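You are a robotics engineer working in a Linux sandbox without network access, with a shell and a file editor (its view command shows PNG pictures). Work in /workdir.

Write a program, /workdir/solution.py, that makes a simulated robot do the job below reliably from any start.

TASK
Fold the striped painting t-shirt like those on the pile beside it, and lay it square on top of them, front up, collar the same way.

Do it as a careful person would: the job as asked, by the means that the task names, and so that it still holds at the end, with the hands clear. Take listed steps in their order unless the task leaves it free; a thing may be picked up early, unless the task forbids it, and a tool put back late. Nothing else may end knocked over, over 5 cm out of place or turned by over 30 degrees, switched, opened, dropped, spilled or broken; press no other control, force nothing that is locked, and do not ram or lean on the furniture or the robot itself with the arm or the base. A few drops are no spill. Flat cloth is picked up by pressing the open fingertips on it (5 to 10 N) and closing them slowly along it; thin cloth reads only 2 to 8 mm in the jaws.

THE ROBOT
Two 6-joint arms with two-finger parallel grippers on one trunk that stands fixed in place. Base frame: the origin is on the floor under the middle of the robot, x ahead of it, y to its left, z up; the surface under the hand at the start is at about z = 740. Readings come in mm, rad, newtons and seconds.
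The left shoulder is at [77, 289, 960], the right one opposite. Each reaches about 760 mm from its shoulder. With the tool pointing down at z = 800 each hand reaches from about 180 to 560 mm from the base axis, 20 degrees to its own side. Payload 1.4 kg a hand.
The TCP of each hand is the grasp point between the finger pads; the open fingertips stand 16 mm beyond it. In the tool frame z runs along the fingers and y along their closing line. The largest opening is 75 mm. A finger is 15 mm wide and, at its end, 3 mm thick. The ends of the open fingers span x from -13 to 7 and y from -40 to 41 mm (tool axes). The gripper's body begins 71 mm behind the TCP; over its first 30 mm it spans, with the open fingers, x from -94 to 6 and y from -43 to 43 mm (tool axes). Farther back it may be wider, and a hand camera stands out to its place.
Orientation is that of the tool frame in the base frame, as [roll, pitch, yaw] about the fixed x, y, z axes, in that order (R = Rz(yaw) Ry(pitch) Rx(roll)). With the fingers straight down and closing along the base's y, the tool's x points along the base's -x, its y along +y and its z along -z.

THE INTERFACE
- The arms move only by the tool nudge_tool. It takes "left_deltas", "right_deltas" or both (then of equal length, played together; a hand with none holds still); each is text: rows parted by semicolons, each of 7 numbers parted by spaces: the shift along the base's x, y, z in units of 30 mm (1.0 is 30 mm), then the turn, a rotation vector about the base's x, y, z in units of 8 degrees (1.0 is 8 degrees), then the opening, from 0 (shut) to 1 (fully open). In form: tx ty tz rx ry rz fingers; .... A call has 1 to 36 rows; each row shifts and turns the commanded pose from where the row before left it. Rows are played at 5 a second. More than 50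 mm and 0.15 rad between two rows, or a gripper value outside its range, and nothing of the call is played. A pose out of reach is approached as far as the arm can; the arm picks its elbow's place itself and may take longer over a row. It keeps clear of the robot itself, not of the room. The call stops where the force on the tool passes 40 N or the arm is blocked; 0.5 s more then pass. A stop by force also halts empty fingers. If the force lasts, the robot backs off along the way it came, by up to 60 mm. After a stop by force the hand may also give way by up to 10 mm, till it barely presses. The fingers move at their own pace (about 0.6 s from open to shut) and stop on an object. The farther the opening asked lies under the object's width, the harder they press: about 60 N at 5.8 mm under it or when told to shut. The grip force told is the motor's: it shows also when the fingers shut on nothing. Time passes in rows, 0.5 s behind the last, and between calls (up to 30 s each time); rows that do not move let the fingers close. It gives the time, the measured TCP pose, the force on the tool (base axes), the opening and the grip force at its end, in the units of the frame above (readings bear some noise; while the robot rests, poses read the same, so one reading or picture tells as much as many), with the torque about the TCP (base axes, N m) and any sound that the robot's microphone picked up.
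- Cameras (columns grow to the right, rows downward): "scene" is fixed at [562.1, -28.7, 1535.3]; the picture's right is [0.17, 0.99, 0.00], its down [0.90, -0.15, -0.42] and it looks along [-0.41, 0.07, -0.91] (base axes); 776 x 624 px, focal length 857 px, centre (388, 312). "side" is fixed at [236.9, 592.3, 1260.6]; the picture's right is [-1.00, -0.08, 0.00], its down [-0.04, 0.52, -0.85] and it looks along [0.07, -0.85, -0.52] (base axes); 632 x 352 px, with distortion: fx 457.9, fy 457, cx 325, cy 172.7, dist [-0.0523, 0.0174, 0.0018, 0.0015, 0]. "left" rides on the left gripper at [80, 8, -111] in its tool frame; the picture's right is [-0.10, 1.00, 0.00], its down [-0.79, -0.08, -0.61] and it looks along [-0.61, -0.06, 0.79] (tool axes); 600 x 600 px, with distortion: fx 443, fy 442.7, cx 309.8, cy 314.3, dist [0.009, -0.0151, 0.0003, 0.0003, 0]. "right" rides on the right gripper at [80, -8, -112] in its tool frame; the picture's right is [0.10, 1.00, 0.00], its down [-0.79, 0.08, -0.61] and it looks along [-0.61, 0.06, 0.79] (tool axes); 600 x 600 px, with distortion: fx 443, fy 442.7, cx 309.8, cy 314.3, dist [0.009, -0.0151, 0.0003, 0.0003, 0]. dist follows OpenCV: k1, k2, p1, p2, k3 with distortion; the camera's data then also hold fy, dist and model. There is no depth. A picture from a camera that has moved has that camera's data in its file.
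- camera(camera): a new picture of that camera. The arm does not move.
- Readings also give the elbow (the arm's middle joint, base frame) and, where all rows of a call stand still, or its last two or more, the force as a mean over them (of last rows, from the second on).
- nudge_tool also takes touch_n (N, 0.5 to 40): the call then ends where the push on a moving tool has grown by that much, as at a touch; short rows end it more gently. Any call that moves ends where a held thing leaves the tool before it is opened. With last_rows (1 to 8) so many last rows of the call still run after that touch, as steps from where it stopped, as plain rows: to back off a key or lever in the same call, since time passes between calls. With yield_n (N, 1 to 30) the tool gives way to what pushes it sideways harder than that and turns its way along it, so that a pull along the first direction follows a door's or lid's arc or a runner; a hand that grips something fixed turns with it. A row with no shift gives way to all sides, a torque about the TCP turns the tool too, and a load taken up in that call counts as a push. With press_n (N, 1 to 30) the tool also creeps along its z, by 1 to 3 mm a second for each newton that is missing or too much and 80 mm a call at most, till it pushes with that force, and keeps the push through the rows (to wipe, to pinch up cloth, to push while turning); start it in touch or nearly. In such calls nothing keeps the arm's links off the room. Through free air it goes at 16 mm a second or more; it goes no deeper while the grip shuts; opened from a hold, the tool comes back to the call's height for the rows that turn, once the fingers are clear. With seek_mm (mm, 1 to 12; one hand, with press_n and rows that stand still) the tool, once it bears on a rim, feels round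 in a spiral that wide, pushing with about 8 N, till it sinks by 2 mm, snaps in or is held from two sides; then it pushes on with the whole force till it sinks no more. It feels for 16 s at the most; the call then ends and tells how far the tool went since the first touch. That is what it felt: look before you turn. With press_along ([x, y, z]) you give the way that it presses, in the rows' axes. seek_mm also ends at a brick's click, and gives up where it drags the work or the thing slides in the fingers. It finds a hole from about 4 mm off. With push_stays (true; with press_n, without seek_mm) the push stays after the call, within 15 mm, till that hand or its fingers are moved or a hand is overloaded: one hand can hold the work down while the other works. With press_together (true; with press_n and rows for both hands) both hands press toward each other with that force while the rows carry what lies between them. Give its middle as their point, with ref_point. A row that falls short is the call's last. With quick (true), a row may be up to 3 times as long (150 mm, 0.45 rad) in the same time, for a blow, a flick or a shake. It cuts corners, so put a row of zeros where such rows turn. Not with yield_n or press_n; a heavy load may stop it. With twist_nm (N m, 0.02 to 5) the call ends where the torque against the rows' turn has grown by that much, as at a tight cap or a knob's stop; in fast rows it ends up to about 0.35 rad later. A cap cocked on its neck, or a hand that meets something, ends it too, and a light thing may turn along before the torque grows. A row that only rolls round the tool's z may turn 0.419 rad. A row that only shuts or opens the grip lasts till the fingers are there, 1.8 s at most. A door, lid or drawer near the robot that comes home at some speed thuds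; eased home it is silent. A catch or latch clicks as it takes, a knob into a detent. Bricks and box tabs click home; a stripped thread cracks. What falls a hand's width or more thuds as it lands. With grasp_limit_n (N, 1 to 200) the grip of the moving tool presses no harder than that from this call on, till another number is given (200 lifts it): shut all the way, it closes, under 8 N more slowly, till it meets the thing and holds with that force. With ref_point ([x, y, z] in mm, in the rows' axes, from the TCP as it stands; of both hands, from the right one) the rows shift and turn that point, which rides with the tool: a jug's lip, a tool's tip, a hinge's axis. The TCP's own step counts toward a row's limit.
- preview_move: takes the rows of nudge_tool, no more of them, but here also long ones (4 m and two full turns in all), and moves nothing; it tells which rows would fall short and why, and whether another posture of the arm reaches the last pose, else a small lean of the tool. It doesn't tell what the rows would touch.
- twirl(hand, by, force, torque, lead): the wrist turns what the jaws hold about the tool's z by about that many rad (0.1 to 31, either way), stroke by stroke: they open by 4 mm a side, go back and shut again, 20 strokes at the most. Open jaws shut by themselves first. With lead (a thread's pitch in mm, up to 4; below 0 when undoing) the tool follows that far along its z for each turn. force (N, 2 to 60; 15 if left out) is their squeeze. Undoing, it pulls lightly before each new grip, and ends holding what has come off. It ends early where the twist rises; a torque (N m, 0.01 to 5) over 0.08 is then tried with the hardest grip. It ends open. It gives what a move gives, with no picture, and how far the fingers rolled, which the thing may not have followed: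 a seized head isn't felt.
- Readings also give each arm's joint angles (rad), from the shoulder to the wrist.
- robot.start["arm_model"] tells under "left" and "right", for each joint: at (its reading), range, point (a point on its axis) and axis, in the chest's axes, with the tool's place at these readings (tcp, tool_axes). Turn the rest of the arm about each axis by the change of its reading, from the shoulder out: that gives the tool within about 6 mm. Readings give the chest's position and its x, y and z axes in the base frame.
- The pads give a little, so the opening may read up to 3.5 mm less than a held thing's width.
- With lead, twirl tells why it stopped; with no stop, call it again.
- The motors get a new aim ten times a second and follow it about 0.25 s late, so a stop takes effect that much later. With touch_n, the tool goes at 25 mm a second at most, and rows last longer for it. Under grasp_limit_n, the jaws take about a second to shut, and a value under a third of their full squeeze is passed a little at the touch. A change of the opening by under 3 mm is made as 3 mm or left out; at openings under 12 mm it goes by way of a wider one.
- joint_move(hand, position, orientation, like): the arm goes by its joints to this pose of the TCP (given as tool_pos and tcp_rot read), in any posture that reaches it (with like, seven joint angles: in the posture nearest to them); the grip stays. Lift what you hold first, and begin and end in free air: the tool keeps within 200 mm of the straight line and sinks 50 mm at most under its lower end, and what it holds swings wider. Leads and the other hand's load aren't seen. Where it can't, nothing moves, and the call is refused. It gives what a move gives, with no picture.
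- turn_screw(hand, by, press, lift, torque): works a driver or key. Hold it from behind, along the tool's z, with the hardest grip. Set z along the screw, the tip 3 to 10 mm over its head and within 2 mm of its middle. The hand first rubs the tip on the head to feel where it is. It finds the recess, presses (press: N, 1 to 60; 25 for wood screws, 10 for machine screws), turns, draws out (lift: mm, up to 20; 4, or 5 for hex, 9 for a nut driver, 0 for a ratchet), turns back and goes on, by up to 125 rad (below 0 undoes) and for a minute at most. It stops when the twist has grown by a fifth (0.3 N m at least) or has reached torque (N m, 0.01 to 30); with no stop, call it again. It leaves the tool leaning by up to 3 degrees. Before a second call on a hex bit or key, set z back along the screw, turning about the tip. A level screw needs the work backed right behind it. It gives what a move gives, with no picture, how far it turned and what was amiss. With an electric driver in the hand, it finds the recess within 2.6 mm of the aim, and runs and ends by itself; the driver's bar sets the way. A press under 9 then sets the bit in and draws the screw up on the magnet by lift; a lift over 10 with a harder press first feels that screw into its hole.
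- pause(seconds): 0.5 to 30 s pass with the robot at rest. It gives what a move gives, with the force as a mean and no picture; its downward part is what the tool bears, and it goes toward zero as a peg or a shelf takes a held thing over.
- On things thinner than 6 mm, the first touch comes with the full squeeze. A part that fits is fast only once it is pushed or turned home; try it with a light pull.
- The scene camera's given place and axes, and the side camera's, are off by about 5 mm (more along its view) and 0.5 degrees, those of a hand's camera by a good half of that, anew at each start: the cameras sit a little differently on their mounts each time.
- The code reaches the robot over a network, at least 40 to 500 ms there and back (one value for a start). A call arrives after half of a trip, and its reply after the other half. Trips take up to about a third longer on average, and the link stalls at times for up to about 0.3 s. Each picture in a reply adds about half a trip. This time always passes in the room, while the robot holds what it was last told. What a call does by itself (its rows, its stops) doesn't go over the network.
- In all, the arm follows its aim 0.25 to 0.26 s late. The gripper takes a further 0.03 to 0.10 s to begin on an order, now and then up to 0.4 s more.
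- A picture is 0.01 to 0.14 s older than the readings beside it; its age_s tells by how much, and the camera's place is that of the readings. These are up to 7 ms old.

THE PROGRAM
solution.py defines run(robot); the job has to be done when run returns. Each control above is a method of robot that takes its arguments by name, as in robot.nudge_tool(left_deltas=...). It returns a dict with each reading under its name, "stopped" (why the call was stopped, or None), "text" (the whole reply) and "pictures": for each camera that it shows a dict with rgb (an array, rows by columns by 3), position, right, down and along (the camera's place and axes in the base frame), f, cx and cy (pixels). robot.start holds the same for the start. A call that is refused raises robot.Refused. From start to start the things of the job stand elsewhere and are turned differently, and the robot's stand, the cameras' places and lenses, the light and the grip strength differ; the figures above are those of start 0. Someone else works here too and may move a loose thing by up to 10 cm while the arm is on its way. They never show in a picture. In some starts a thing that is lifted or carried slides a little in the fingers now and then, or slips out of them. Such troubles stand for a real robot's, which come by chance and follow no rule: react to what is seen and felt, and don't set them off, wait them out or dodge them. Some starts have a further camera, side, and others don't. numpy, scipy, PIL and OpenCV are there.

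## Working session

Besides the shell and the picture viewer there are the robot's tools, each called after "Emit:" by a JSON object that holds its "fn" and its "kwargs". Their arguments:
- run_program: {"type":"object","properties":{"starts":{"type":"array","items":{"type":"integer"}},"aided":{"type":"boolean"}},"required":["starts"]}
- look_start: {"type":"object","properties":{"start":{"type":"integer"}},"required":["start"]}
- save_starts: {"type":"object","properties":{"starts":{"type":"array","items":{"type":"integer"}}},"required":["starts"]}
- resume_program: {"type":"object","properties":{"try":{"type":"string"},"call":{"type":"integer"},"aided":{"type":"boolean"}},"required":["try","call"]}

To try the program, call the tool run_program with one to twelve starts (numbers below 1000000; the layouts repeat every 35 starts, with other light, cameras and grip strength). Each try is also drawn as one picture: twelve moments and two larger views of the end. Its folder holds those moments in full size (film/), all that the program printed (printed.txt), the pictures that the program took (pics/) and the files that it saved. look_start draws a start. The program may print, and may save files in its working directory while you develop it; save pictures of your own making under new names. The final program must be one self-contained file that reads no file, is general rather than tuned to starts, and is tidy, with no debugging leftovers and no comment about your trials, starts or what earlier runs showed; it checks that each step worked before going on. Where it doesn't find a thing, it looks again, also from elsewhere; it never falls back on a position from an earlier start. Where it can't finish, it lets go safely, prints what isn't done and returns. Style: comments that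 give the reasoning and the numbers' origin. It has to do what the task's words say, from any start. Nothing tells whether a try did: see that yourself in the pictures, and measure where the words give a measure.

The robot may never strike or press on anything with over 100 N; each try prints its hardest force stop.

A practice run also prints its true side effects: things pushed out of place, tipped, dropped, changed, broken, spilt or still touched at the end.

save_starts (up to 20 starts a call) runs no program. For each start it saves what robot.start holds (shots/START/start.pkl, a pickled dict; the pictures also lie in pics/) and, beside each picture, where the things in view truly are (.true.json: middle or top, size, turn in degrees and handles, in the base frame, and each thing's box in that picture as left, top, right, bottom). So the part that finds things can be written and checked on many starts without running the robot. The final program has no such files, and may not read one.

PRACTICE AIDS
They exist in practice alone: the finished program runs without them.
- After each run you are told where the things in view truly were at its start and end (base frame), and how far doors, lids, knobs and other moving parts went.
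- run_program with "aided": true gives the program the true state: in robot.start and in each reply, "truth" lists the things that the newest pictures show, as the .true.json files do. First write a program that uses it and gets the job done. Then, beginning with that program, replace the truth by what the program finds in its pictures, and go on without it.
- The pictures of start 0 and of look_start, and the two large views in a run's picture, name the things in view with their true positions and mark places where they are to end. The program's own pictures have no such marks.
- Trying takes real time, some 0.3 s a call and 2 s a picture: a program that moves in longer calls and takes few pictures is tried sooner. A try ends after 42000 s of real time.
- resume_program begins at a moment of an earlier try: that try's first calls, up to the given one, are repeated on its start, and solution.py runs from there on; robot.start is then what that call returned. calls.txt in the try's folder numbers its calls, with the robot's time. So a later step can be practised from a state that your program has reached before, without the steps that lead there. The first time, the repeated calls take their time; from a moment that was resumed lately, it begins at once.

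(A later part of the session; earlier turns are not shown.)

View /tmp/m.png

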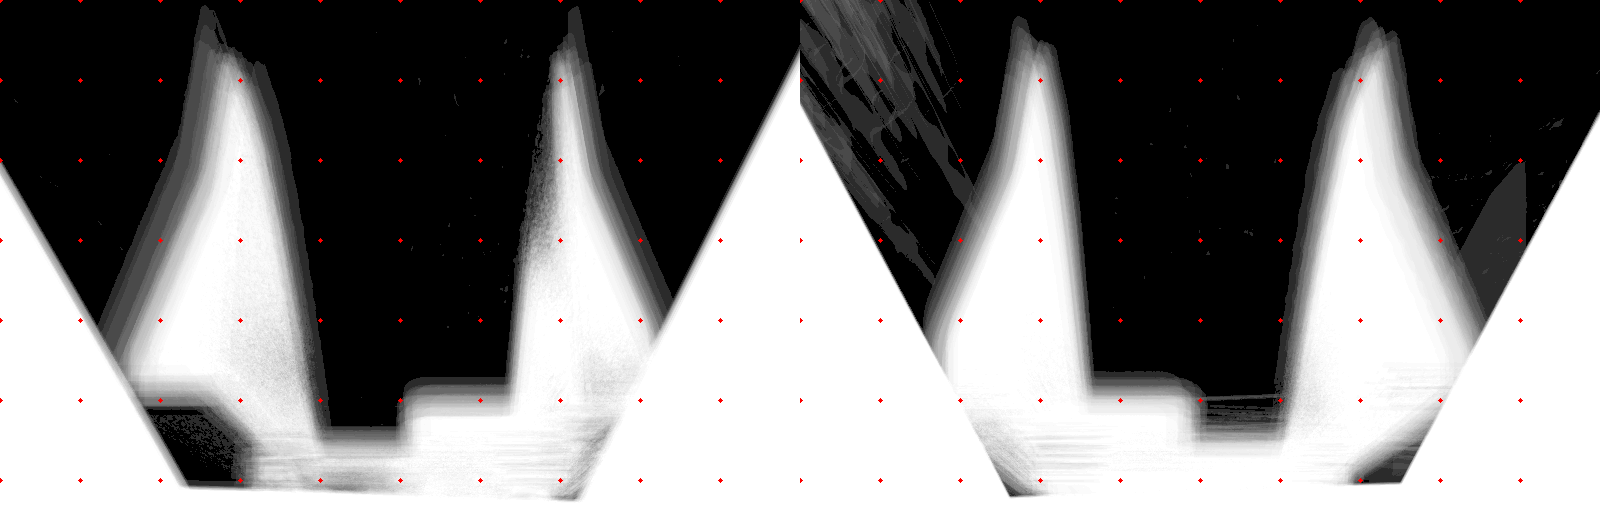

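```bash
cd /workdir && ls -la . dev runs | head -150
```

```text
.:
total 44
drwxr-xr-x  7 agent agent 4096 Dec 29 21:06 .
drwxr-xr-x 22 root  root  4096 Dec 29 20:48 ..
drwxr-xr-x  2 agent agent 4096 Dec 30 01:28 dev
drwxr-xr-x  2 agent agent 4096 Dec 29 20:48 pics
drwxr-xr-x 53 agent agent 4096 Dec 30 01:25 runs
drwxr-xr-x 37 agent agent 4096 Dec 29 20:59 shots
-rw-r--r--  1 agent agent 9682 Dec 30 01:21 solution.py
drwxr-xr-x  3 agent agent 4096 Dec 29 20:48 start0

dev:
total 5520
drwxr-xr-x 2 agent agent    4096 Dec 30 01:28 .
drwxr-xr-x 7 agent agent    4096 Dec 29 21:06 ..
-rw-r--r-- 1 agent agent    4920 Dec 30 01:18 b2.py
-rw-r--r-- 1 agent agent    7532 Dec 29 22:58 base.py
-rw-r--r-- 1 agent agent      58 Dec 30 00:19 build.sh
-rw-r--r-- 1 agent agent    1803 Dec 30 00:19 dry.py
-rw-r--r-- 1 agent agent    1149 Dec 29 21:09 e1.py
-rw-r--r-- 1 agent agent    1094 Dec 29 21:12 e2.py
-rw-r--r-- 1 agent agent     829 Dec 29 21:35 e3.py
-rw-r--r-- 1 agent agent    3789 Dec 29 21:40 e4.py
-rw-r--r-- 1 agent agent    2362 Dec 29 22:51 e5.py
-rw-r--r-- 1 agent agent    5357 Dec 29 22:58 e6.py
-rw-r--r-- 1 agent agent    9664 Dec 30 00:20 e7.py
-rw-r--r-- 1 agent agent    8873 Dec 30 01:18 e8.py
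-rw-r--r-- 1 agent agent    1200 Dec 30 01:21 e9.py
-rw-r--r-- 1 agent agent    3420 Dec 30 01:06 fitcol.py
-rw-r--r-- 1 agent agent     946 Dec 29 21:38 fitk.py
-rw-r--r-- 1 agent agent    3196 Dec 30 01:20 handerr.py
-rw-r--r-- 1 agent agent     762 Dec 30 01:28 handerr2.py
-rw-r--r-- 1 agent agent    3562 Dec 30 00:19 k2.py
-rw-r--r-- 1 agent agent    1610 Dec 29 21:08 kin.py
-rw-r--r-- 1 agent agent 2136291 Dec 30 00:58 m1.png
-rw-r--r-- 1 agent agent 2293103 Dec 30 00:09 m2.png
-rw-r--r-- 1 agent agent     663 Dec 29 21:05 mont.py
-rw-r--r-- 1 agent agent    1425 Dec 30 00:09 ortho.py
-rw-r--r-- 1 agent agent     584 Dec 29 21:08 reach.py
-rw-r--r-- 1 agent agent     906 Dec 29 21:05 survey.py
-rw-r--r-- 1 agent agent 1086811 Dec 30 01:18 tpl.png

runs:
total 212
drwxr-xr-x 53 agent agent 4096 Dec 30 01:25 .
drwxr-xr-x  7 agent agent 4096 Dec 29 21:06 ..
drwxr-xr-x  4 agent agent 4096 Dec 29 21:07 003_start0
drwxr-xr-x  4 agent agent 4096 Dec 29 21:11 004_start0
drwxr-xr-x  4 agent agent 4096 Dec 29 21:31 005_start8
drwxr-xr-x  4 agent agent 4096 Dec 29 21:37 006_start1
drwxr-xr-x  4 agent agent 4096 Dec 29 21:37 006_start2
drwxr-xr-x  4 agent agent 4096 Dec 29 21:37 006_start30
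drwxr-xr-x  4 agent agent 4096 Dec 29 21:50 007_start11
drwxr-xr-x  4 agent agent 4096 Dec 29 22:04 007_start15
drwxr-xr-x  4 agent agent 4096 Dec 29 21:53 007_start24
drwxr-xr-x  4 agent agent 4096 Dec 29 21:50 007_start27
drwxr-xr-x  4 agent agent 4096 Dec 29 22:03 007_start5
drwxr-xr-x  4 agent agent 4096 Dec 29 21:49 007_start8
drwxr-xr-x  4 agent agent 4096 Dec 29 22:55 008_start1
drwxr-xr-x  4 agent agent 4096 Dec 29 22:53 008_start2
drwxr-xr-x  4 agent agent 4096 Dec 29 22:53 008_start3
drwxr-xr-x  4 agent agent 4096 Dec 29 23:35 009_start110
drwxr-xr-x  4 agent agent 4096 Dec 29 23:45 009_start20
drwxr-xr-x  4 agent agent 4096 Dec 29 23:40 009_start24
drwxr-xr-x  4 agent agent 4096 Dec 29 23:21 009_start29
drwxr-xr-x  4 agent agent 4096 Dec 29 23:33 009_start40
drwxr-xr-x  4 agent agent 4096 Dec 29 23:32 009_start5
drwxr-xr-x  4 agent agent 4096 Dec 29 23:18 009_start55
drwxr-xr-x  4 agent agent 4096 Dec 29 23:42 009_start59
drwxr-xr-x  4 agent agent 4096 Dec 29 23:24 009_start64
drwxr-xr-x  4 agent agent 4096 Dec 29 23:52 009_start75
drwxr-xr-x  4 agent agent 4096 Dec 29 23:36 009_start90
drwxr-xr-x  4 agent agent 4096 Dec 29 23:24 009_start94
drwxr-xr-x  4 agent agent 4096 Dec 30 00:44 010_start0
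drwxr-xr-x  4 agent agent 4096 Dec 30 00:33 010_start1
drwxr-xr-x  4 agent agent 4096 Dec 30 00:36 010_start2
drwxr-xr-x  4 agent agent 4096 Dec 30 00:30 010_start23
drwxr-xr-x  4 agent agent 4096 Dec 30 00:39 010_start24
drwxr-xr-x  4 agent agent 4096 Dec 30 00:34 010_start27
drwxr-xr-x  4 agent agent 4096 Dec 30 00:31 010_start28
drwxr-xr-x  4 agent agent 4096 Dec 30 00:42 010_start30
drwxr-xr-x  4 agent agent 4096 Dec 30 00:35 010_start32
drwxr-xr-x  4 agent agent 4096 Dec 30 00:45 010_start5
drwxr-xr-x  4 agent agent 4096 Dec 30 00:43 010_start6
drwxr-xr-x  4 agent agent 4096 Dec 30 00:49 010_start8
drwxr-xr-x  4 agent agent 4096 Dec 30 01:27 011_start0
drwxr-xr-x  4 agent agent 4096 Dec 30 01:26 011_start10
drwxr-xr-x  4 agent agent 4096 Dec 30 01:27 011_start14
drwxr-xr-x  4 agent agent 4096 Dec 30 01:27 011_start17
drwxr-xr-x  4 agent agent 4096 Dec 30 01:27 011_start18
drwxr-xr-x  4 agent agent 4096 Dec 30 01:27 011_start25
drwxr-xr-x  4 agent agent 4096 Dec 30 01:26 011_start3
drwxr-xr-x  4 agent agent 4096 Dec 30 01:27 011_start32
drwxr-xr-x  4 agent agent 4096 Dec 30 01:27 011_start34
drwxr-xr-x  4 agent agent 4096 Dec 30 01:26 011_start4
drwxr-xr-x  4 agent agent 4096 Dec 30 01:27 011_start6
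drwxr-xr-x  4 agent agent 4096 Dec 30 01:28 011_start9
```

```bash
cd /workdir && cat dev/k2.py && cat dev/b2.py
```

```text
import numpy as np, os, time, pickle, json
from scipy.spatial.transform import Rotation as Rot
np.set_printoptions(suppress=True, precision=1, linewidth=200)
H=('left','right'); SG={'left':1,'right':-1}; TZ=740.; UP=np.array([0,0,1.])
KJ=np.array([75,70,70,20,20,10.])
def unit(v): return v/np.linalg.norm(v)
def rot(axis,deg): return Rot.from_rotvec(unit(np.asarray(axis,float))*np.radians(deg)).as_matrix()
def uv(deg): a=np.radians(deg); return np.array([np.cos(a),np.sin(a),0]),np.array([-np.sin(a),np.cos(a),0])
def Z(p,z): return np.array([p[0],p[1],z],float)
def ori(yaw=0,pitch=0,roll=0): return rot(UP,yaw)@rot([1,0,0],roll)@rot([0,1,0],-pitch)@np.diag([-1.,1,-1])
def base(h): return np.array([60,300*SG[h],960.])
def azi(h,p): d=np.asarray(p)[:2]-base(h)[:2]; return np.degrees(np.arctan2(d[1],d[0]))
def chain(h,p,R):
    """joint points, axes, angles; slack = how far inside the limits (rad)"""
    W=p-166*R[:,2]-44*R[:,0]; er=unit(Z(W-base(h),0)); et=np.array([-er[1],er[0],0]); z=R[:,2]
    d=unit(z-(z@et)*et); n5=np.cross(d,et); J=W-74*d; S=base(h)+20*er; v=J-S; D=np.linalg.norm(v)
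    c=(264**2+D*D-252.2**2)/(2*264*D); q2=np.arctan2(v@er,v[2])-np.arccos(np.clip(c,-1,1))
    E=S+264*(np.sin(q2)*er+np.cos(q2)*UP); f=J-E; q3=(np.arctan2(f@er,f[2])-q2+0.243+1)%(2*np.pi)-1
    q4=(np.arctan2(d@er,d[2])-q2-q3+np.pi)%(2*np.pi)-np.pi; q5=np.arcsin(z@et); q6=np.arctan2(np.cross(n5,-R[:,0])@-z,n5@-R[:,0])
    slack=min(2.0-q2,q2+1.5,2.85-q3,1.54-abs(q4),1.5-abs(q5),2.06-abs(q6),(505-D)/100)
    return np.array([base(h),S,E,J,W,W]),np.array([UP,et,et,et,n5,z]),slack,(q2,q3,q4,q5,q6)
TOOL=np.array([[-3,0,8,10],[-15,0,-25,22],[-30,0,-55,30],[-12,22,-85,24],[-12,-22,-85,24],[-76,22,-85,24],[-76,-22,-85,24],[-44,0,-125,34],[35,0,-125,10],[86,0,-118,20]],float)
RAD=np.array([35,38,40,38,36,36,45,40,38.])
def spheres(h,p,R,g=0,tool=None,rad=None):
    tool=TOOL if tool is None else tool; rad=RAD if rad is None else rad
    P,A,sl,_=chain(h,p,R); S,E,J,W=P[1:5]; T=tool[:,:3].copy(); T[-1,1]=8*SG[h]
    f=J-E; o=np.cross(unit(f),A[1]); o*=np.sign(o[2]) if abs(o[2])>.05 else 1
    C=np.vstack([p+T@R.T,[W,W+45*A[4],J,E+.75*f+15*o,E+.5*f+30*o,E+.25*f+45*o,E,S+.66*(E-S),S+.33*(E-S)]])
    r=np.r_[tool[:,3],rad]; r[0]+=g*30; r[1]+=g*20
    return C,r,sl
def gap(a,b):
    d=np.linalg.norm(a[0][:,None]-b[0],axis=2)-a[1][:,None]-b[1]; return d.min()
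def room(s):
    """clearance to the platform, and of all but the fingers to the table"""
    C,r=s[0][:13],s[1][:13]; dx=C[:,0]-150; dz=C[:,2]-843
    return (np.where((dx>0)&(dz>0),np.hypot(dx,dz),np.maximum(dx,dz))-r).min(),(C[3:,2]-TZ-r[3:]).min()
def reach(h,p,R,m=0.06): return chain(h,p,R)[2]>m
def pressed(h,tip,R,F):
    P,A,_,_=chain(h,tip-16*R[:,2],R); J=np.cross(A,tip-P); dq=-J[:,2]/1000*F/KJ
    R=Rot.from_rotvec(dq@A).as_matrix()@R; return tip+dq@J-16*R[:,2],R
def hand(h,tip,yaw,lean=0,g=None):
    """fingertips at tip, leaning outward by lean or as much more as reach needs"""
    tip=np.array(tip,float); t=uv(azi(h,tip))[1]
    for deg in np.arange(lean,100,2.):
        R=rot(t,-deg)@ori(yaw); p=tip-16*R[:,2]
        if reach(h,p,R): return (p,R,g)
    log('   !! no pose',h,tip,yaw); R=ori(yaw,lean); return (tip-16*R[:,2],R,g)
def level(h,xy,yaw,pitch=0,F=7,z=TZ):
    """orientation with a level closing line that reaches xy, also pressed and a little above"""
    for deg in np.arange(pitch,46,2.):
        R=ori(yaw,deg)
        if reach(h,*pressed(h,Z(xy,z),R,F)) and reach(h,Z(xy,z+45)-16*R[:,2],R): return R
    log('   !! no pitch',h,xy,yaw); return ori(yaw,40)
SID=int(os.getcwd().split('start')[-1].split('_')[0]) if 'start' in os.getcwd() else -1
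def log(*a):
    with open('log.txt','a') as f: print(*a,file=f)
def pose(r,h): return np.array(r[h+'_tool_pos'],float), Rot.from_euler('xyz',r[h+'_tcp_rot']).as_matrix()
def PZ(p,z,R,g=None): return (Z(p,z)-16*R[:,2],R,g)
def row(a,b): return ' '.join('%.4f'%x for x in [*((b[0]-a[0])/30),*(np.degrees(Rot.from_matrix(b[1]@a[1].T).as_rotvec())/8),b[2]])
class Fail(Exception): pass
class Bot:
    def __init__(s,robot):
        s.robot=robot; s.r=robot.start
        if 'left_tool_pos' not in s.r: s.r=robot.pause(seconds=0.5)
        s.cmd={h:(*pose(s.r,h),min(1,s.r[h+'_width']/75) if s.r[h+'_width']>9 else 0) for h in H}
    def play(s,paths,tag='',strict=True,**kw):
        n=len(next(iter(paths.values()))); W=[]
        for i in range(n):
            sp={h:spheres(h,*(paths[h][i] if h in paths else s.cmd[h])) for h in H}
            W.append((gap(sp['left'],sp['right']),*np.min([room(sp[h]) for h in H],0),100*sp['left'][2],100*sp['right'][2]))
        W=np.array(W); bad=W.min(0)<[15,3,5,0,0]
        log('   %s %s gap/plat/table/slackL/slackR'%('!!' if bad.any() else '..',tag),W.min(0).round(),'rows',W.argmin(0),'of',n)
        for i in range(0,n,36):
            a={}
            for h,P in paths.items():
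                Q=[s.cmd[h]]+P[i:i+36]; a[h+'_deltas']=';'.join(row(x,y) for x,y in zip(Q,Q[1:])); s.cmd[h]=Q[-1]
            t0=time.time(); s.r=r=s.robot.nudge_tool(**a,**kw)
            ex=[l for l in r['text'].split('\n') if l and not l.startswith(('time_s','left_','right_','chest','left joints','right joints','stops so'))]
            log('[%s] rows %d t=%.1f real %.0f'%(tag,len(Q)-1,r['time_s'],time.time()-t0),r['stopped'] or '', ex or '')
            for h in paths:
                p,R=pose(r,h); log('    ',h[0],'tip',p+16*R[:,2],'err',p-s.cmd[h][0],np.degrees(Rot.from_matrix(R@s.cmd[h][1].T).as_rotvec()),'F',r[h+'_contact_force'],'w',r[h+'_width'])
            if r['stopped'] or any('out of reach' in l for l in ex):
                for h in paths: s.cmd[h]=(*pose(r,h),s.cmd[h][2])
                if strict and 'left the tool' not in (r['stopped'] or ''): raise Fail(tag)
        return r
    def go(s,*T,v=45,tag='',**kw):
        cur={h:s.cmd[h] for h in H if any(h in t for t in T)}; P={h:[] for h in cur}
        for t in T:
            m=t.get('n',1); vv=t.get('v',v)
            t={h:tuple(c if x is None else x for c,x in zip(cur[h],t.get(h,(None,)*3))) for h in cur}
            w={h:Rot.from_matrix(t[h][1]@cur[h][1].T).as_rotvec() for h in t}
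            m=int(np.ceil(max([m]+[max(np.linalg.norm(t[h][0]-cur[h][0])/vv,np.linalg.norm(w[h])/0.145) for h in t])))
            for h in t:
                a,b=cur[h],t[h]; P[h]+=[(a[0]+(b[0]-a[0])*k,Rot.from_rotvec(w[h]*k).as_matrix()@a[1],a[2]+(b[2]-a[2])*k) for k in np.arange(1,m+1)/m]; cur[h]=b
        return s.play(P,tag=tag,**kw)
    def pics(s,*cs):
        out=None; s.piles=[]; s.pic={}
        for c in cs:
            try: q=s.robot.camera(camera=c)
            except s.robot.Refused: continue
            s.pic.update(q['pictures'])
            for t in q.get('truth',[]):
                if 'corners' in t: out=t
                if t['name'].startswith('folded'): s.piles.append(t)
        if out: log('   truth',{k:v for k,v in out.items() if k not in('box','name','corners')})
        for t in s.piles[:2]: log('   pile',t['centre'],t['yaw'])
        return out
    def pinch(s,G,w=36,F=7,z=TZ,pre=(),n=4,hov=40):
        """G: hand->(xy,R)"""
        g=w/75; at=lambda z:{h:PZ(p,z,R,g) for h,(p,R) in G.items()}
        log('   grip',{h:p[:2] for h,(p,R) in G.items()})
        s.go(*pre,at(z+hov),at(z+14),{**{h:(*pressed(h,Z(p,z),R,F),g) for h,(p,R) in G.items()},'n':3},{**{h:(None,None,0) for h in G},'n':n},tag='pinch')
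    def release(s,hs=H,g=.35,up=60,d=None):
        def lift(h):
            p,R,_=s.cmd[h]; q=p+[0,0,up]+(0 if d is None else d)
            for k in range(0,60,4):
                if reach(h,q-k*uv(azi(h,q))[0],R): return (q-k*uv(azi(h,q))[0],R,g)
            return (q,R,g)
        s.go(*([{h:(None,None,g) for h in hs}] if s.cmd[hs[0]][2]<g-.01 else []),{h:lift(h) for h in hs},tag='rel')
    def away(s,g=.48):
        s.go({'left':hand('left',[350,380,930],-10,0,g),'right':hand('right',[350,-380,930],10,0,g)},tag='away'); return s.pics('scene','side')
def frame(t):
    c=np.array(t['own_corners']);hem=(c[0]+c[1])/2;u=np.array(t['neck'])-hem
    yaw=np.degrees(np.arctan2(u[1],u[0])); u,v=uv(yaw)
    return (lambda a,l,z=TZ:Z(hem+a*u+l*v,z)),yaw
def shirt(r): return [t for t in r['truth'] if 'corners' in t][0]
def lay(L,drag,mu=.7):
    """(distance from first touch, height) of a sheet of length L laid down taut"""
    out=[]
    for f in (.06,.15,.26,.38,.5,.66):
        a=mu*f*L; s=L-f*L; out.append((f*L+a*np.arcsinh(s/a)+drag*min(1,f/.5),np.hypot(s,a)-a))
    return out
```

```bash
cd /workdir && cat dev/e8.py && cat dev/build.sh && cat dev/dry.py
```

```text
import cv2
DRY=globals().get('DRY',False)
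def V(*a): return np.array(a,float)
HALF=[(0,166),(264,167),(248,205),(336,260),(346,252),(408,143),(438,66),(451,54),(436,25)]
OUT=np.array(HALF+[(a,-l) for a,l in HALF[::-1]],float)
def proj(c,P):
    d=P-c['position']; z=d@c['along']; zz=np.maximum(z,1); x=d@c['right']/zz; y=d@c['down']/zz; r=x*x+y*y; ok=(z>1)&(r<2.5)
    if c.get('dist') is not None:
        k1,k2,p1,p2,k3=c['dist']; s=1+r*(k1+r*(k2+r*k3)); x,y=x*s+2*p1*x*y+p2*(r+2*x*x),y*s+p1*(r+2*y*y)+2*p2*x*y
    return np.where(ok,c['cx']+c['f']*x,-9).astype('f4'),np.where(ok,c['cy']+c.get('fy',c['f'])*y,-9).astype('f4')
GX,GY=np.meshgrid(np.arange(190,720,2.),np.arange(-320,440,2.),indexing='ij'); OFF=np.zeros(2)
def top(c,z):
    im=cv2.remap(cv2.GaussianBlur(c['rgb'],(0,0),1),*proj(c,np.dstack([GX+OFF[0],GY+OFF[1],0*GX+z])),cv2.INTER_LINEAR).astype('f4')
    s=im.sum(2); w=(im[...,0]-im[...,2])/(s+1); wood=w>.16; br=np.median(s[wood])
    return np.where(wood,-1,np.where((s>.68*br)|(w<-.13),1,0)).astype('f4')
def calib(c,S):
    m=top(c,742); P=np.array([S(a,l)[:2] for a,l in OUT]); t=np.full(m.shape,-1,'f4')
    cv2.fillPoly(t,[np.int32(((P-[190,-320])/2)[:,::-1]*16)],1,shift=4)
    r=cv2.resize(cv2.matchTemplate(m,t[10:-10,10:-10],cv2.TM_CCORR),(42,42),interpolation=cv2.INTER_CUBIC); i=np.unravel_index(r.argmax(),r.shape); OFF[:]=np.array(i)-20.5; log('offset',OFF)
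def blob(b,seed,z,fake):
    b.go({'left':hand('left',[260,470,930],20,0,.6),'right':hand('right',[260,-470,930],-20,0,.6)},tag='away'); b.pics('scene','side')
    if DRY:
        m=np.zeros(GX.shape,'u1'); cv2.fillPoly(m,[np.int32((V(*fake)-[190,-320])/2)[:,::-1]],1); return np.c_[GX[m>0],GY[m>0],0*GX[m>0]]
    m=(top(b.pic['scene'],z)>0).astype('u1'); m=cv2.morphologyEx(m,cv2.MORPH_CLOSE,np.ones((3,3))); m=cv2.morphologyEx(m,cv2.MORPH_OPEN,np.ones((3,3)))
    n,lab=cv2.connectedComponents(m); near=(np.hypot(GX-seed[0],GY-seed[1])<70)&(m>0); m=lab==np.bincount(lab[near]).argmax()
    b.n=getattr(b,'n',0)+1; cv2.imwrite('mask%d.png'%b.n,m[::-1,::-1]*np.uint8(255)); return np.c_[GX[m],GY[m],0*GX[m]]
def ext(P,*d):
    s=P@unit(V(*d,0)); return P[s>s.max()-3].mean(0)
def edgegrip(b,G,w,out,F,pre=(),z=TZ,shift=.8):
    """G: hand -> (edge point, inward direction, orientation). Returns where the jaws end."""
    g=w/75; C={h:e+n*(w/2-out)+3*uv(azi(h,e))[0] for h,(e,n,R) in G.items()}; E={h:C[h]+G[h][1]*shift*w/2 for h in G}
    log('   edges',{h:G[h][0][:2] for h in G},'centres',{h:C[h][:2] for h in G})
    b.go(*pre,{h:PZ(C[h],z+50,G[h][2],g) for h in G},tag='hover'); b.pics('left','right')
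    b.go({h:PZ(C[h],z+16,G[h][2],g) for h in G},{**{h:(*pressed(h,Z(C[h],z),G[h][2],F),g) for h in G},'n':3},{'n':1},{**{h:(*pressed(h,Z(E[h],z),G[h][2],F),0) for h in G},'n':6},{'n':1},tag='grip')
    b.pics('left','right'); return E
def sweep(b,d,dist,g=.4,up=70):
    b.go({h:(None,None,g) for h in H},{h:(b.cmd[h][0]+d[h]*dist,None,None) for h in H},v=14,tag='open')
    b.pics('left','right'); b.release(g=g,up=up)
def R1(b,S,yaw,l,x0,xe=556):
    aL,aR=385,30; pts={'left':S(aL,l+4),'right':S(aR,l-4)}; D=aL-aR+2
    yw={'left':yaw-10,'right':yaw+25}; pit={'left':0,'right':-8}
    b.pinch({h:(pts[h],level(h,pts[h],yw[h],pit[h])) for h in H},pre=[{h:hand(h,Z(pts[h]+V(0,SG[h]*60,0),830),yw[h],0,.48) for h in H}])
    m=(pts['left']+pts['right'])/2
    def P(m,z,a=90):
        f=(a-yaw)/(90-yaw); return {h:hand(h,Z(Z(m,0)+SG[h]*D/2*uv(a)[0],z),yw[h]*(1-f)+(60 if h=='left' else 90)*f) for h in H}
    y=22; L=l+166-14
    T=[{**P(m,785,yaw),'n':2},P(m-V(0,40,0),850,yaw+20),P([380,40],970,60),P([250,y],1085),P([225,y],1092),{'n':1},P([x0,y],TZ+L+12)]
    T+=[P([x0+d,y],TZ+h) for d,h in lay(L,xe-x0-L-5,.5)]+[P([xe,y],762)]
    b.go(*T,v=38,tag='R1'); b.release()
def S3(b,w,out,sw,W=(180,170)):
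    P=blob(b,(480,40),748,[(585,-185),(585,250),(430,265),(240,150),(300,60),(345,75),(340,-185)])
    hem,cuff=ext(P,-1,-1),ext(P,-1,.25); hem=V(P[abs(P[:,1]-hem[1]-14)<6,0].min(),hem[1]+10,0)
    k=np.polyfit(*np.array([(y,P[abs(P[:,1]-y)<3,0].max()) for y in hem[1]+np.arange(70,300,20)]).T,1); log('   crease',k)
    e={'left':cuff,'right':hem}; n=V(1,0,0); yw={'left':-90,'right':90}; cap=w-out
    E=edgegrip(b,{h:(e[h],n,level(h,e[h]+n*20,yw[h],0)) for h in H},w,out,7,pre=[{h:hand(h,Z(e[h]+n*20,850),yw[h],0,w/75) for h in H}])
    xf={h:np.polyval(k,e[h][1])-Wd-12 for h,Wd in zip(H,W)}; end={h:2*xf[h]-e[h][0]-cap-.1*w for h in H}; log('   fold',xf,end)
    T=[]
    for t,s in ((.03,.35),(.25,.85),(.5,1),(.78,.65),(1,0)):
        T.append({h:hand(h,[E[h][0]+t*(end[h]-E[h][0]),E[h][1],TZ+(18 if h=='left' else 14)+s*.36*(end[h]-E[h][0])],yw[h]) for h in H})
    b.go(*T,v=25,tag='S3'); sweep(b,{h:n for h in H},sw)
def S4(b,w,out,sw,ya):
    P=blob(b,(490,40),750,[(585,-185),(585,240),(490,265),(405,240),(415,-185)])
    e={'right':ext(P,1,-1),'left':ext(P,-1,-1)}; yw={'right':ya,'left':-ya}; n={'right':uv(ya)[1],'left':uv(-ya)[1]}
    sh={'right':ext(P,.9,.45),'left':ext(P,-.9,.45)}; tip=P[:,1].max(); log('   shoulders',sh,tip)
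    pit={'right':8,'left':26}; G={h:(e[h],n[h],level(h,e[h]+n[h]*20,yw[h],pit[h])) for h in H}
    E=edgegrip(b,G,w,out,8,z=TZ+1,pre=[{'right':hand('right',Z(e['right'],850),ya,0,w/75),'left':hand('left',Z(e['left']+V(-30,110,0),850),-ya,20,w/75)}])
    y0=(E['left'][1]+E['right'][1])/2
    def Q(y,z,ln=34): return {h:hand(h,[E[h][0],y+(E[h][1]-y0)*(z<790 and y<y0+20),z],yw[h],ln if h=='left' else 0) for h in H}
    b.go({**Q(y0+2,785),'n':2},Q(y0+5,900),Q(y0+10,1005),v=32,tag='slide'); t=b.pics('scene','side')
    neck=65 if DRY else t['neck'][1]; ye=neck-8-.7*(w-out)-5; log('   neck',neck,'y0',y0,'ye',ye)
    b.go(Q(ye-130,905),Q(ye-55,830),Q(ye,772),v=30,tag='S4'); sweep(b,{h:V(0,1,0) for h in H},sw)
def push(b,c,y1,back=False,ln=0):
    s=-1 if back else 1; R=ori(-90*s,-ln); y0=c[1]-s*(94.5+7+25); e=y1-s*(94.5+7); x=c[0]+5
    b.go({'right':hand('right',[x,y0,900],-90*s,0,1)},{'right':PZ([x,y0],800,R,1)},{'right':PZ([x,y0],750,R,1),'n':3},tag='to pile'); b.pics('right')
    b.go({'right':PZ([x,e],750,R,1)},v=22,tag='push')
    b.go({'right':PZ([x,e-s*20],752,R,1)},{'right':PZ([x,e-s*25],850,R,1)},{'right':hand('right',[x,e-s*25,930],-60*s)},tag='off')
def seepile(b,y):
    b.go({'right':hand('right',[385,y,1000],0,-12,1)},tag='see'); t=b.pics('right'); return V(*b.piles[0]['centre']) if b.piles and not DRY else V(330,y,771)
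def carry(b,c0,w,out,F,sw,ya):
    P=blob(b,(490,-40),755,[(590,-150),(590,50),(490,70),(400,50),(400,-150)])
    py=min(-280,P[:,1].min()-115); push(b,c0,py); c=seepile(b,py)
    e={'left':ext(P,.85,.5),'right':ext(P,-.85,.5)}; yw={'left':-ya,'right':ya}; n={'left':-uv(-ya)[1],'right':-uv(ya)[1]}; pit={'left':10,'right':28}
    G={h:(e[h],n[h],level(h,e[h]+n[h]*20,yw[h],pit[h],F)) for h in H}
    E=edgegrip(b,G,w,out,F,z=TZ+2,pre=[{'left':hand('left',Z(e['left'],860),-ya,0,w/75),'right':hand('right',Z(e['right']+V(-30,-110,0),860),ya,20,w/75)}])
    m=(E['left']+E['right'])/2; d=E['left']-E['right']; D=np.linalg.norm(d); a0=np.degrees(np.arctan2(d[1],d[0])); L=m[1]-P[:,1].min(); back=P[:,1].max()-m[1]; log('   D,L,back',D,L,back)
    def Q(m,z,a=90):
        f=(a-a0)/(90-a0); return {'left':hand('left',Z(Z(m,0)+D/2*uv(a)[0],z),-ya*(1-f)+(-50)*f),'right':hand('right',Z(Z(m,0)-D/2*uv(a)[0],z),ya*(1-f)+60*f,36-8*f)}
    top=783; xe=c[0]+114-back; x0=xe-L+8; y=c[1]
    b.go({**Q(m,785,a0),'n':2},Q(m-V(0,45,0),880,a0),Q(m-V(15,110,0),970,a0+15),Q([400,-150],top+L+35,60),Q([x0+30,y],top+L+35),Q([x0,y],top+L+25),v=30,tag='hang'); b.pics('scene','side','left','right')
    T=[Q([x0,y],top+L)]+[Q([x0+d,y],top+h+10) for d,h in lay(L,-12,.6)[1:5]]+[Q([xe,y],top+22)]
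    b.go(*T,v=26,tag='laypile'); b.pics('scene','side'); sweep(b,{h:V(1,0,0) for h in H},sw)
    b.go({'left':hand('left',[300,100,950],-30)},{'left':hand('left',[260,470,930],20)}); c=seepile(b,y); b.pics('scene','side')
    b.go({'right':hand('right',[c[0],y-130,860],90,20,1)},tag='sideview'); b.pics('right')
    push(b,c,c0[1],True,15); seepile(b,c0[1]); b.pics('scene','side')
ST=[1,2,5,7,8,11,13,20,21,22,23,29]
def run(robot):
    b=Bot(robot); S,yaw=frame(shirt(robot.start)); k=ST.index(SID)
    c0=V(*[t for t in robot.start['truth'] if t['name'].startswith('folded')][0]['centre'])
    try:
        b.go({'left':hand('left',[260,470,930],20,0,.6),'right':hand('right',[260,-470,930],-20,0,.6)},tag='away'); b.pics('scene','side'); calib(b.pic['scene'],S)
        v1=[(92,250),(96,250),(96,280)][k%3]; v3=[(44,10,40),(44,10,0),(34,12,30),(56,10,45)][k%4]
        v4=[(50,10,35,45),(50,10,0,45),(40,10,30,35),(60,8,45,45)][k//3]; v5=[(60,8,10,35,45),(70,8,12,40,45),(50,8,10,30,45),(60,8,10,0,45)][(k+k//4)%4]
        log('VARIANT',v1,v3,v4,v5)
        R1(b,S,yaw,*v1); S3(b,*v3); S4(b,*v4); carry(b,c0,*v5)
    except Fail as e: log('FAILED',e); b.pics('scene','side','left','right')
cd /workdir; cat dev/k2.py dev/b2.py dev/$1 > solution.py
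"""Kinematic dry run of solution.py: no cloth, perfect arms. The experiment may set FAKE = truth of the shirt."""
import sys,os,pickle,json,glob,numpy as np
from scipy.spatial.transform import Rotation as Rot
for sid in map(int,sys.argv[1].split(',')):
    os.makedirs(f'/tmp/dry/start{sid}',exist_ok=True); os.chdir(f'/tmp/dry/start{sid}')
    if os.path.exists('log.txt'): os.remove('log.txt')
    ns={'DRY':True}; exec(open('/workdir/solution.py').read(),ns)
    class R:
        Refused=KeyError
        def __init__(s):
            s.start=pickle.load(open(f'/workdir/shots/{sid%35}/start.pkl','rb'))
            s.start['truth']=[t for f in glob.glob(f'/workdir/shots/{sid%35}/pics/*.true.json') for t in json.load(open(f))['things']]
            s.r=dict(s.start)
        def nudge_tool(s,**k):
            for h in ('left','right'):
                if h+'_deltas' not in k: continue
                p=np.array(s.r[h+'_tool_pos']);Q=Rot.from_euler('xyz',s.r[h+'_tcp_rot']); rows=k[h+'_deltas'].split(';')
                for row in rows:
                    x=np.array(row.split(),float); p=p+30*x[:3];Q=Rot.from_rotvec(np.radians(8*x[3:6]))*Q
                    assert np.linalg.norm(x[:3])*30<=50 and np.linalg.norm(np.radians(8*x[3:6]))<=.15
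                s.r[h+'_tool_pos']=p;s.r[h+'_tcp_rot']=Q.as_euler('xyz');s.r[h+'_width']=75*x[6]
            s.r['time_s']+=0.2*len(rows)+0.8; s.r['text']=''; return dict(s.r)
        def preview_move(s,**k): return {'text':''}
        def camera(s,camera): s.r['time_s']+=.3; return {'truth':[t for t in s.start['truth'] if 'corners' not in t],'pictures':s.start['pictures']}
    r=R(); ns['run'](r); print(sid,'time',round(r.r['time_s'])); sys.stdout.flush(); os.system("grep -E '%s' log.txt | head -40"%(sys.argv[2] if len(sys.argv)>2 else '!!'))
```

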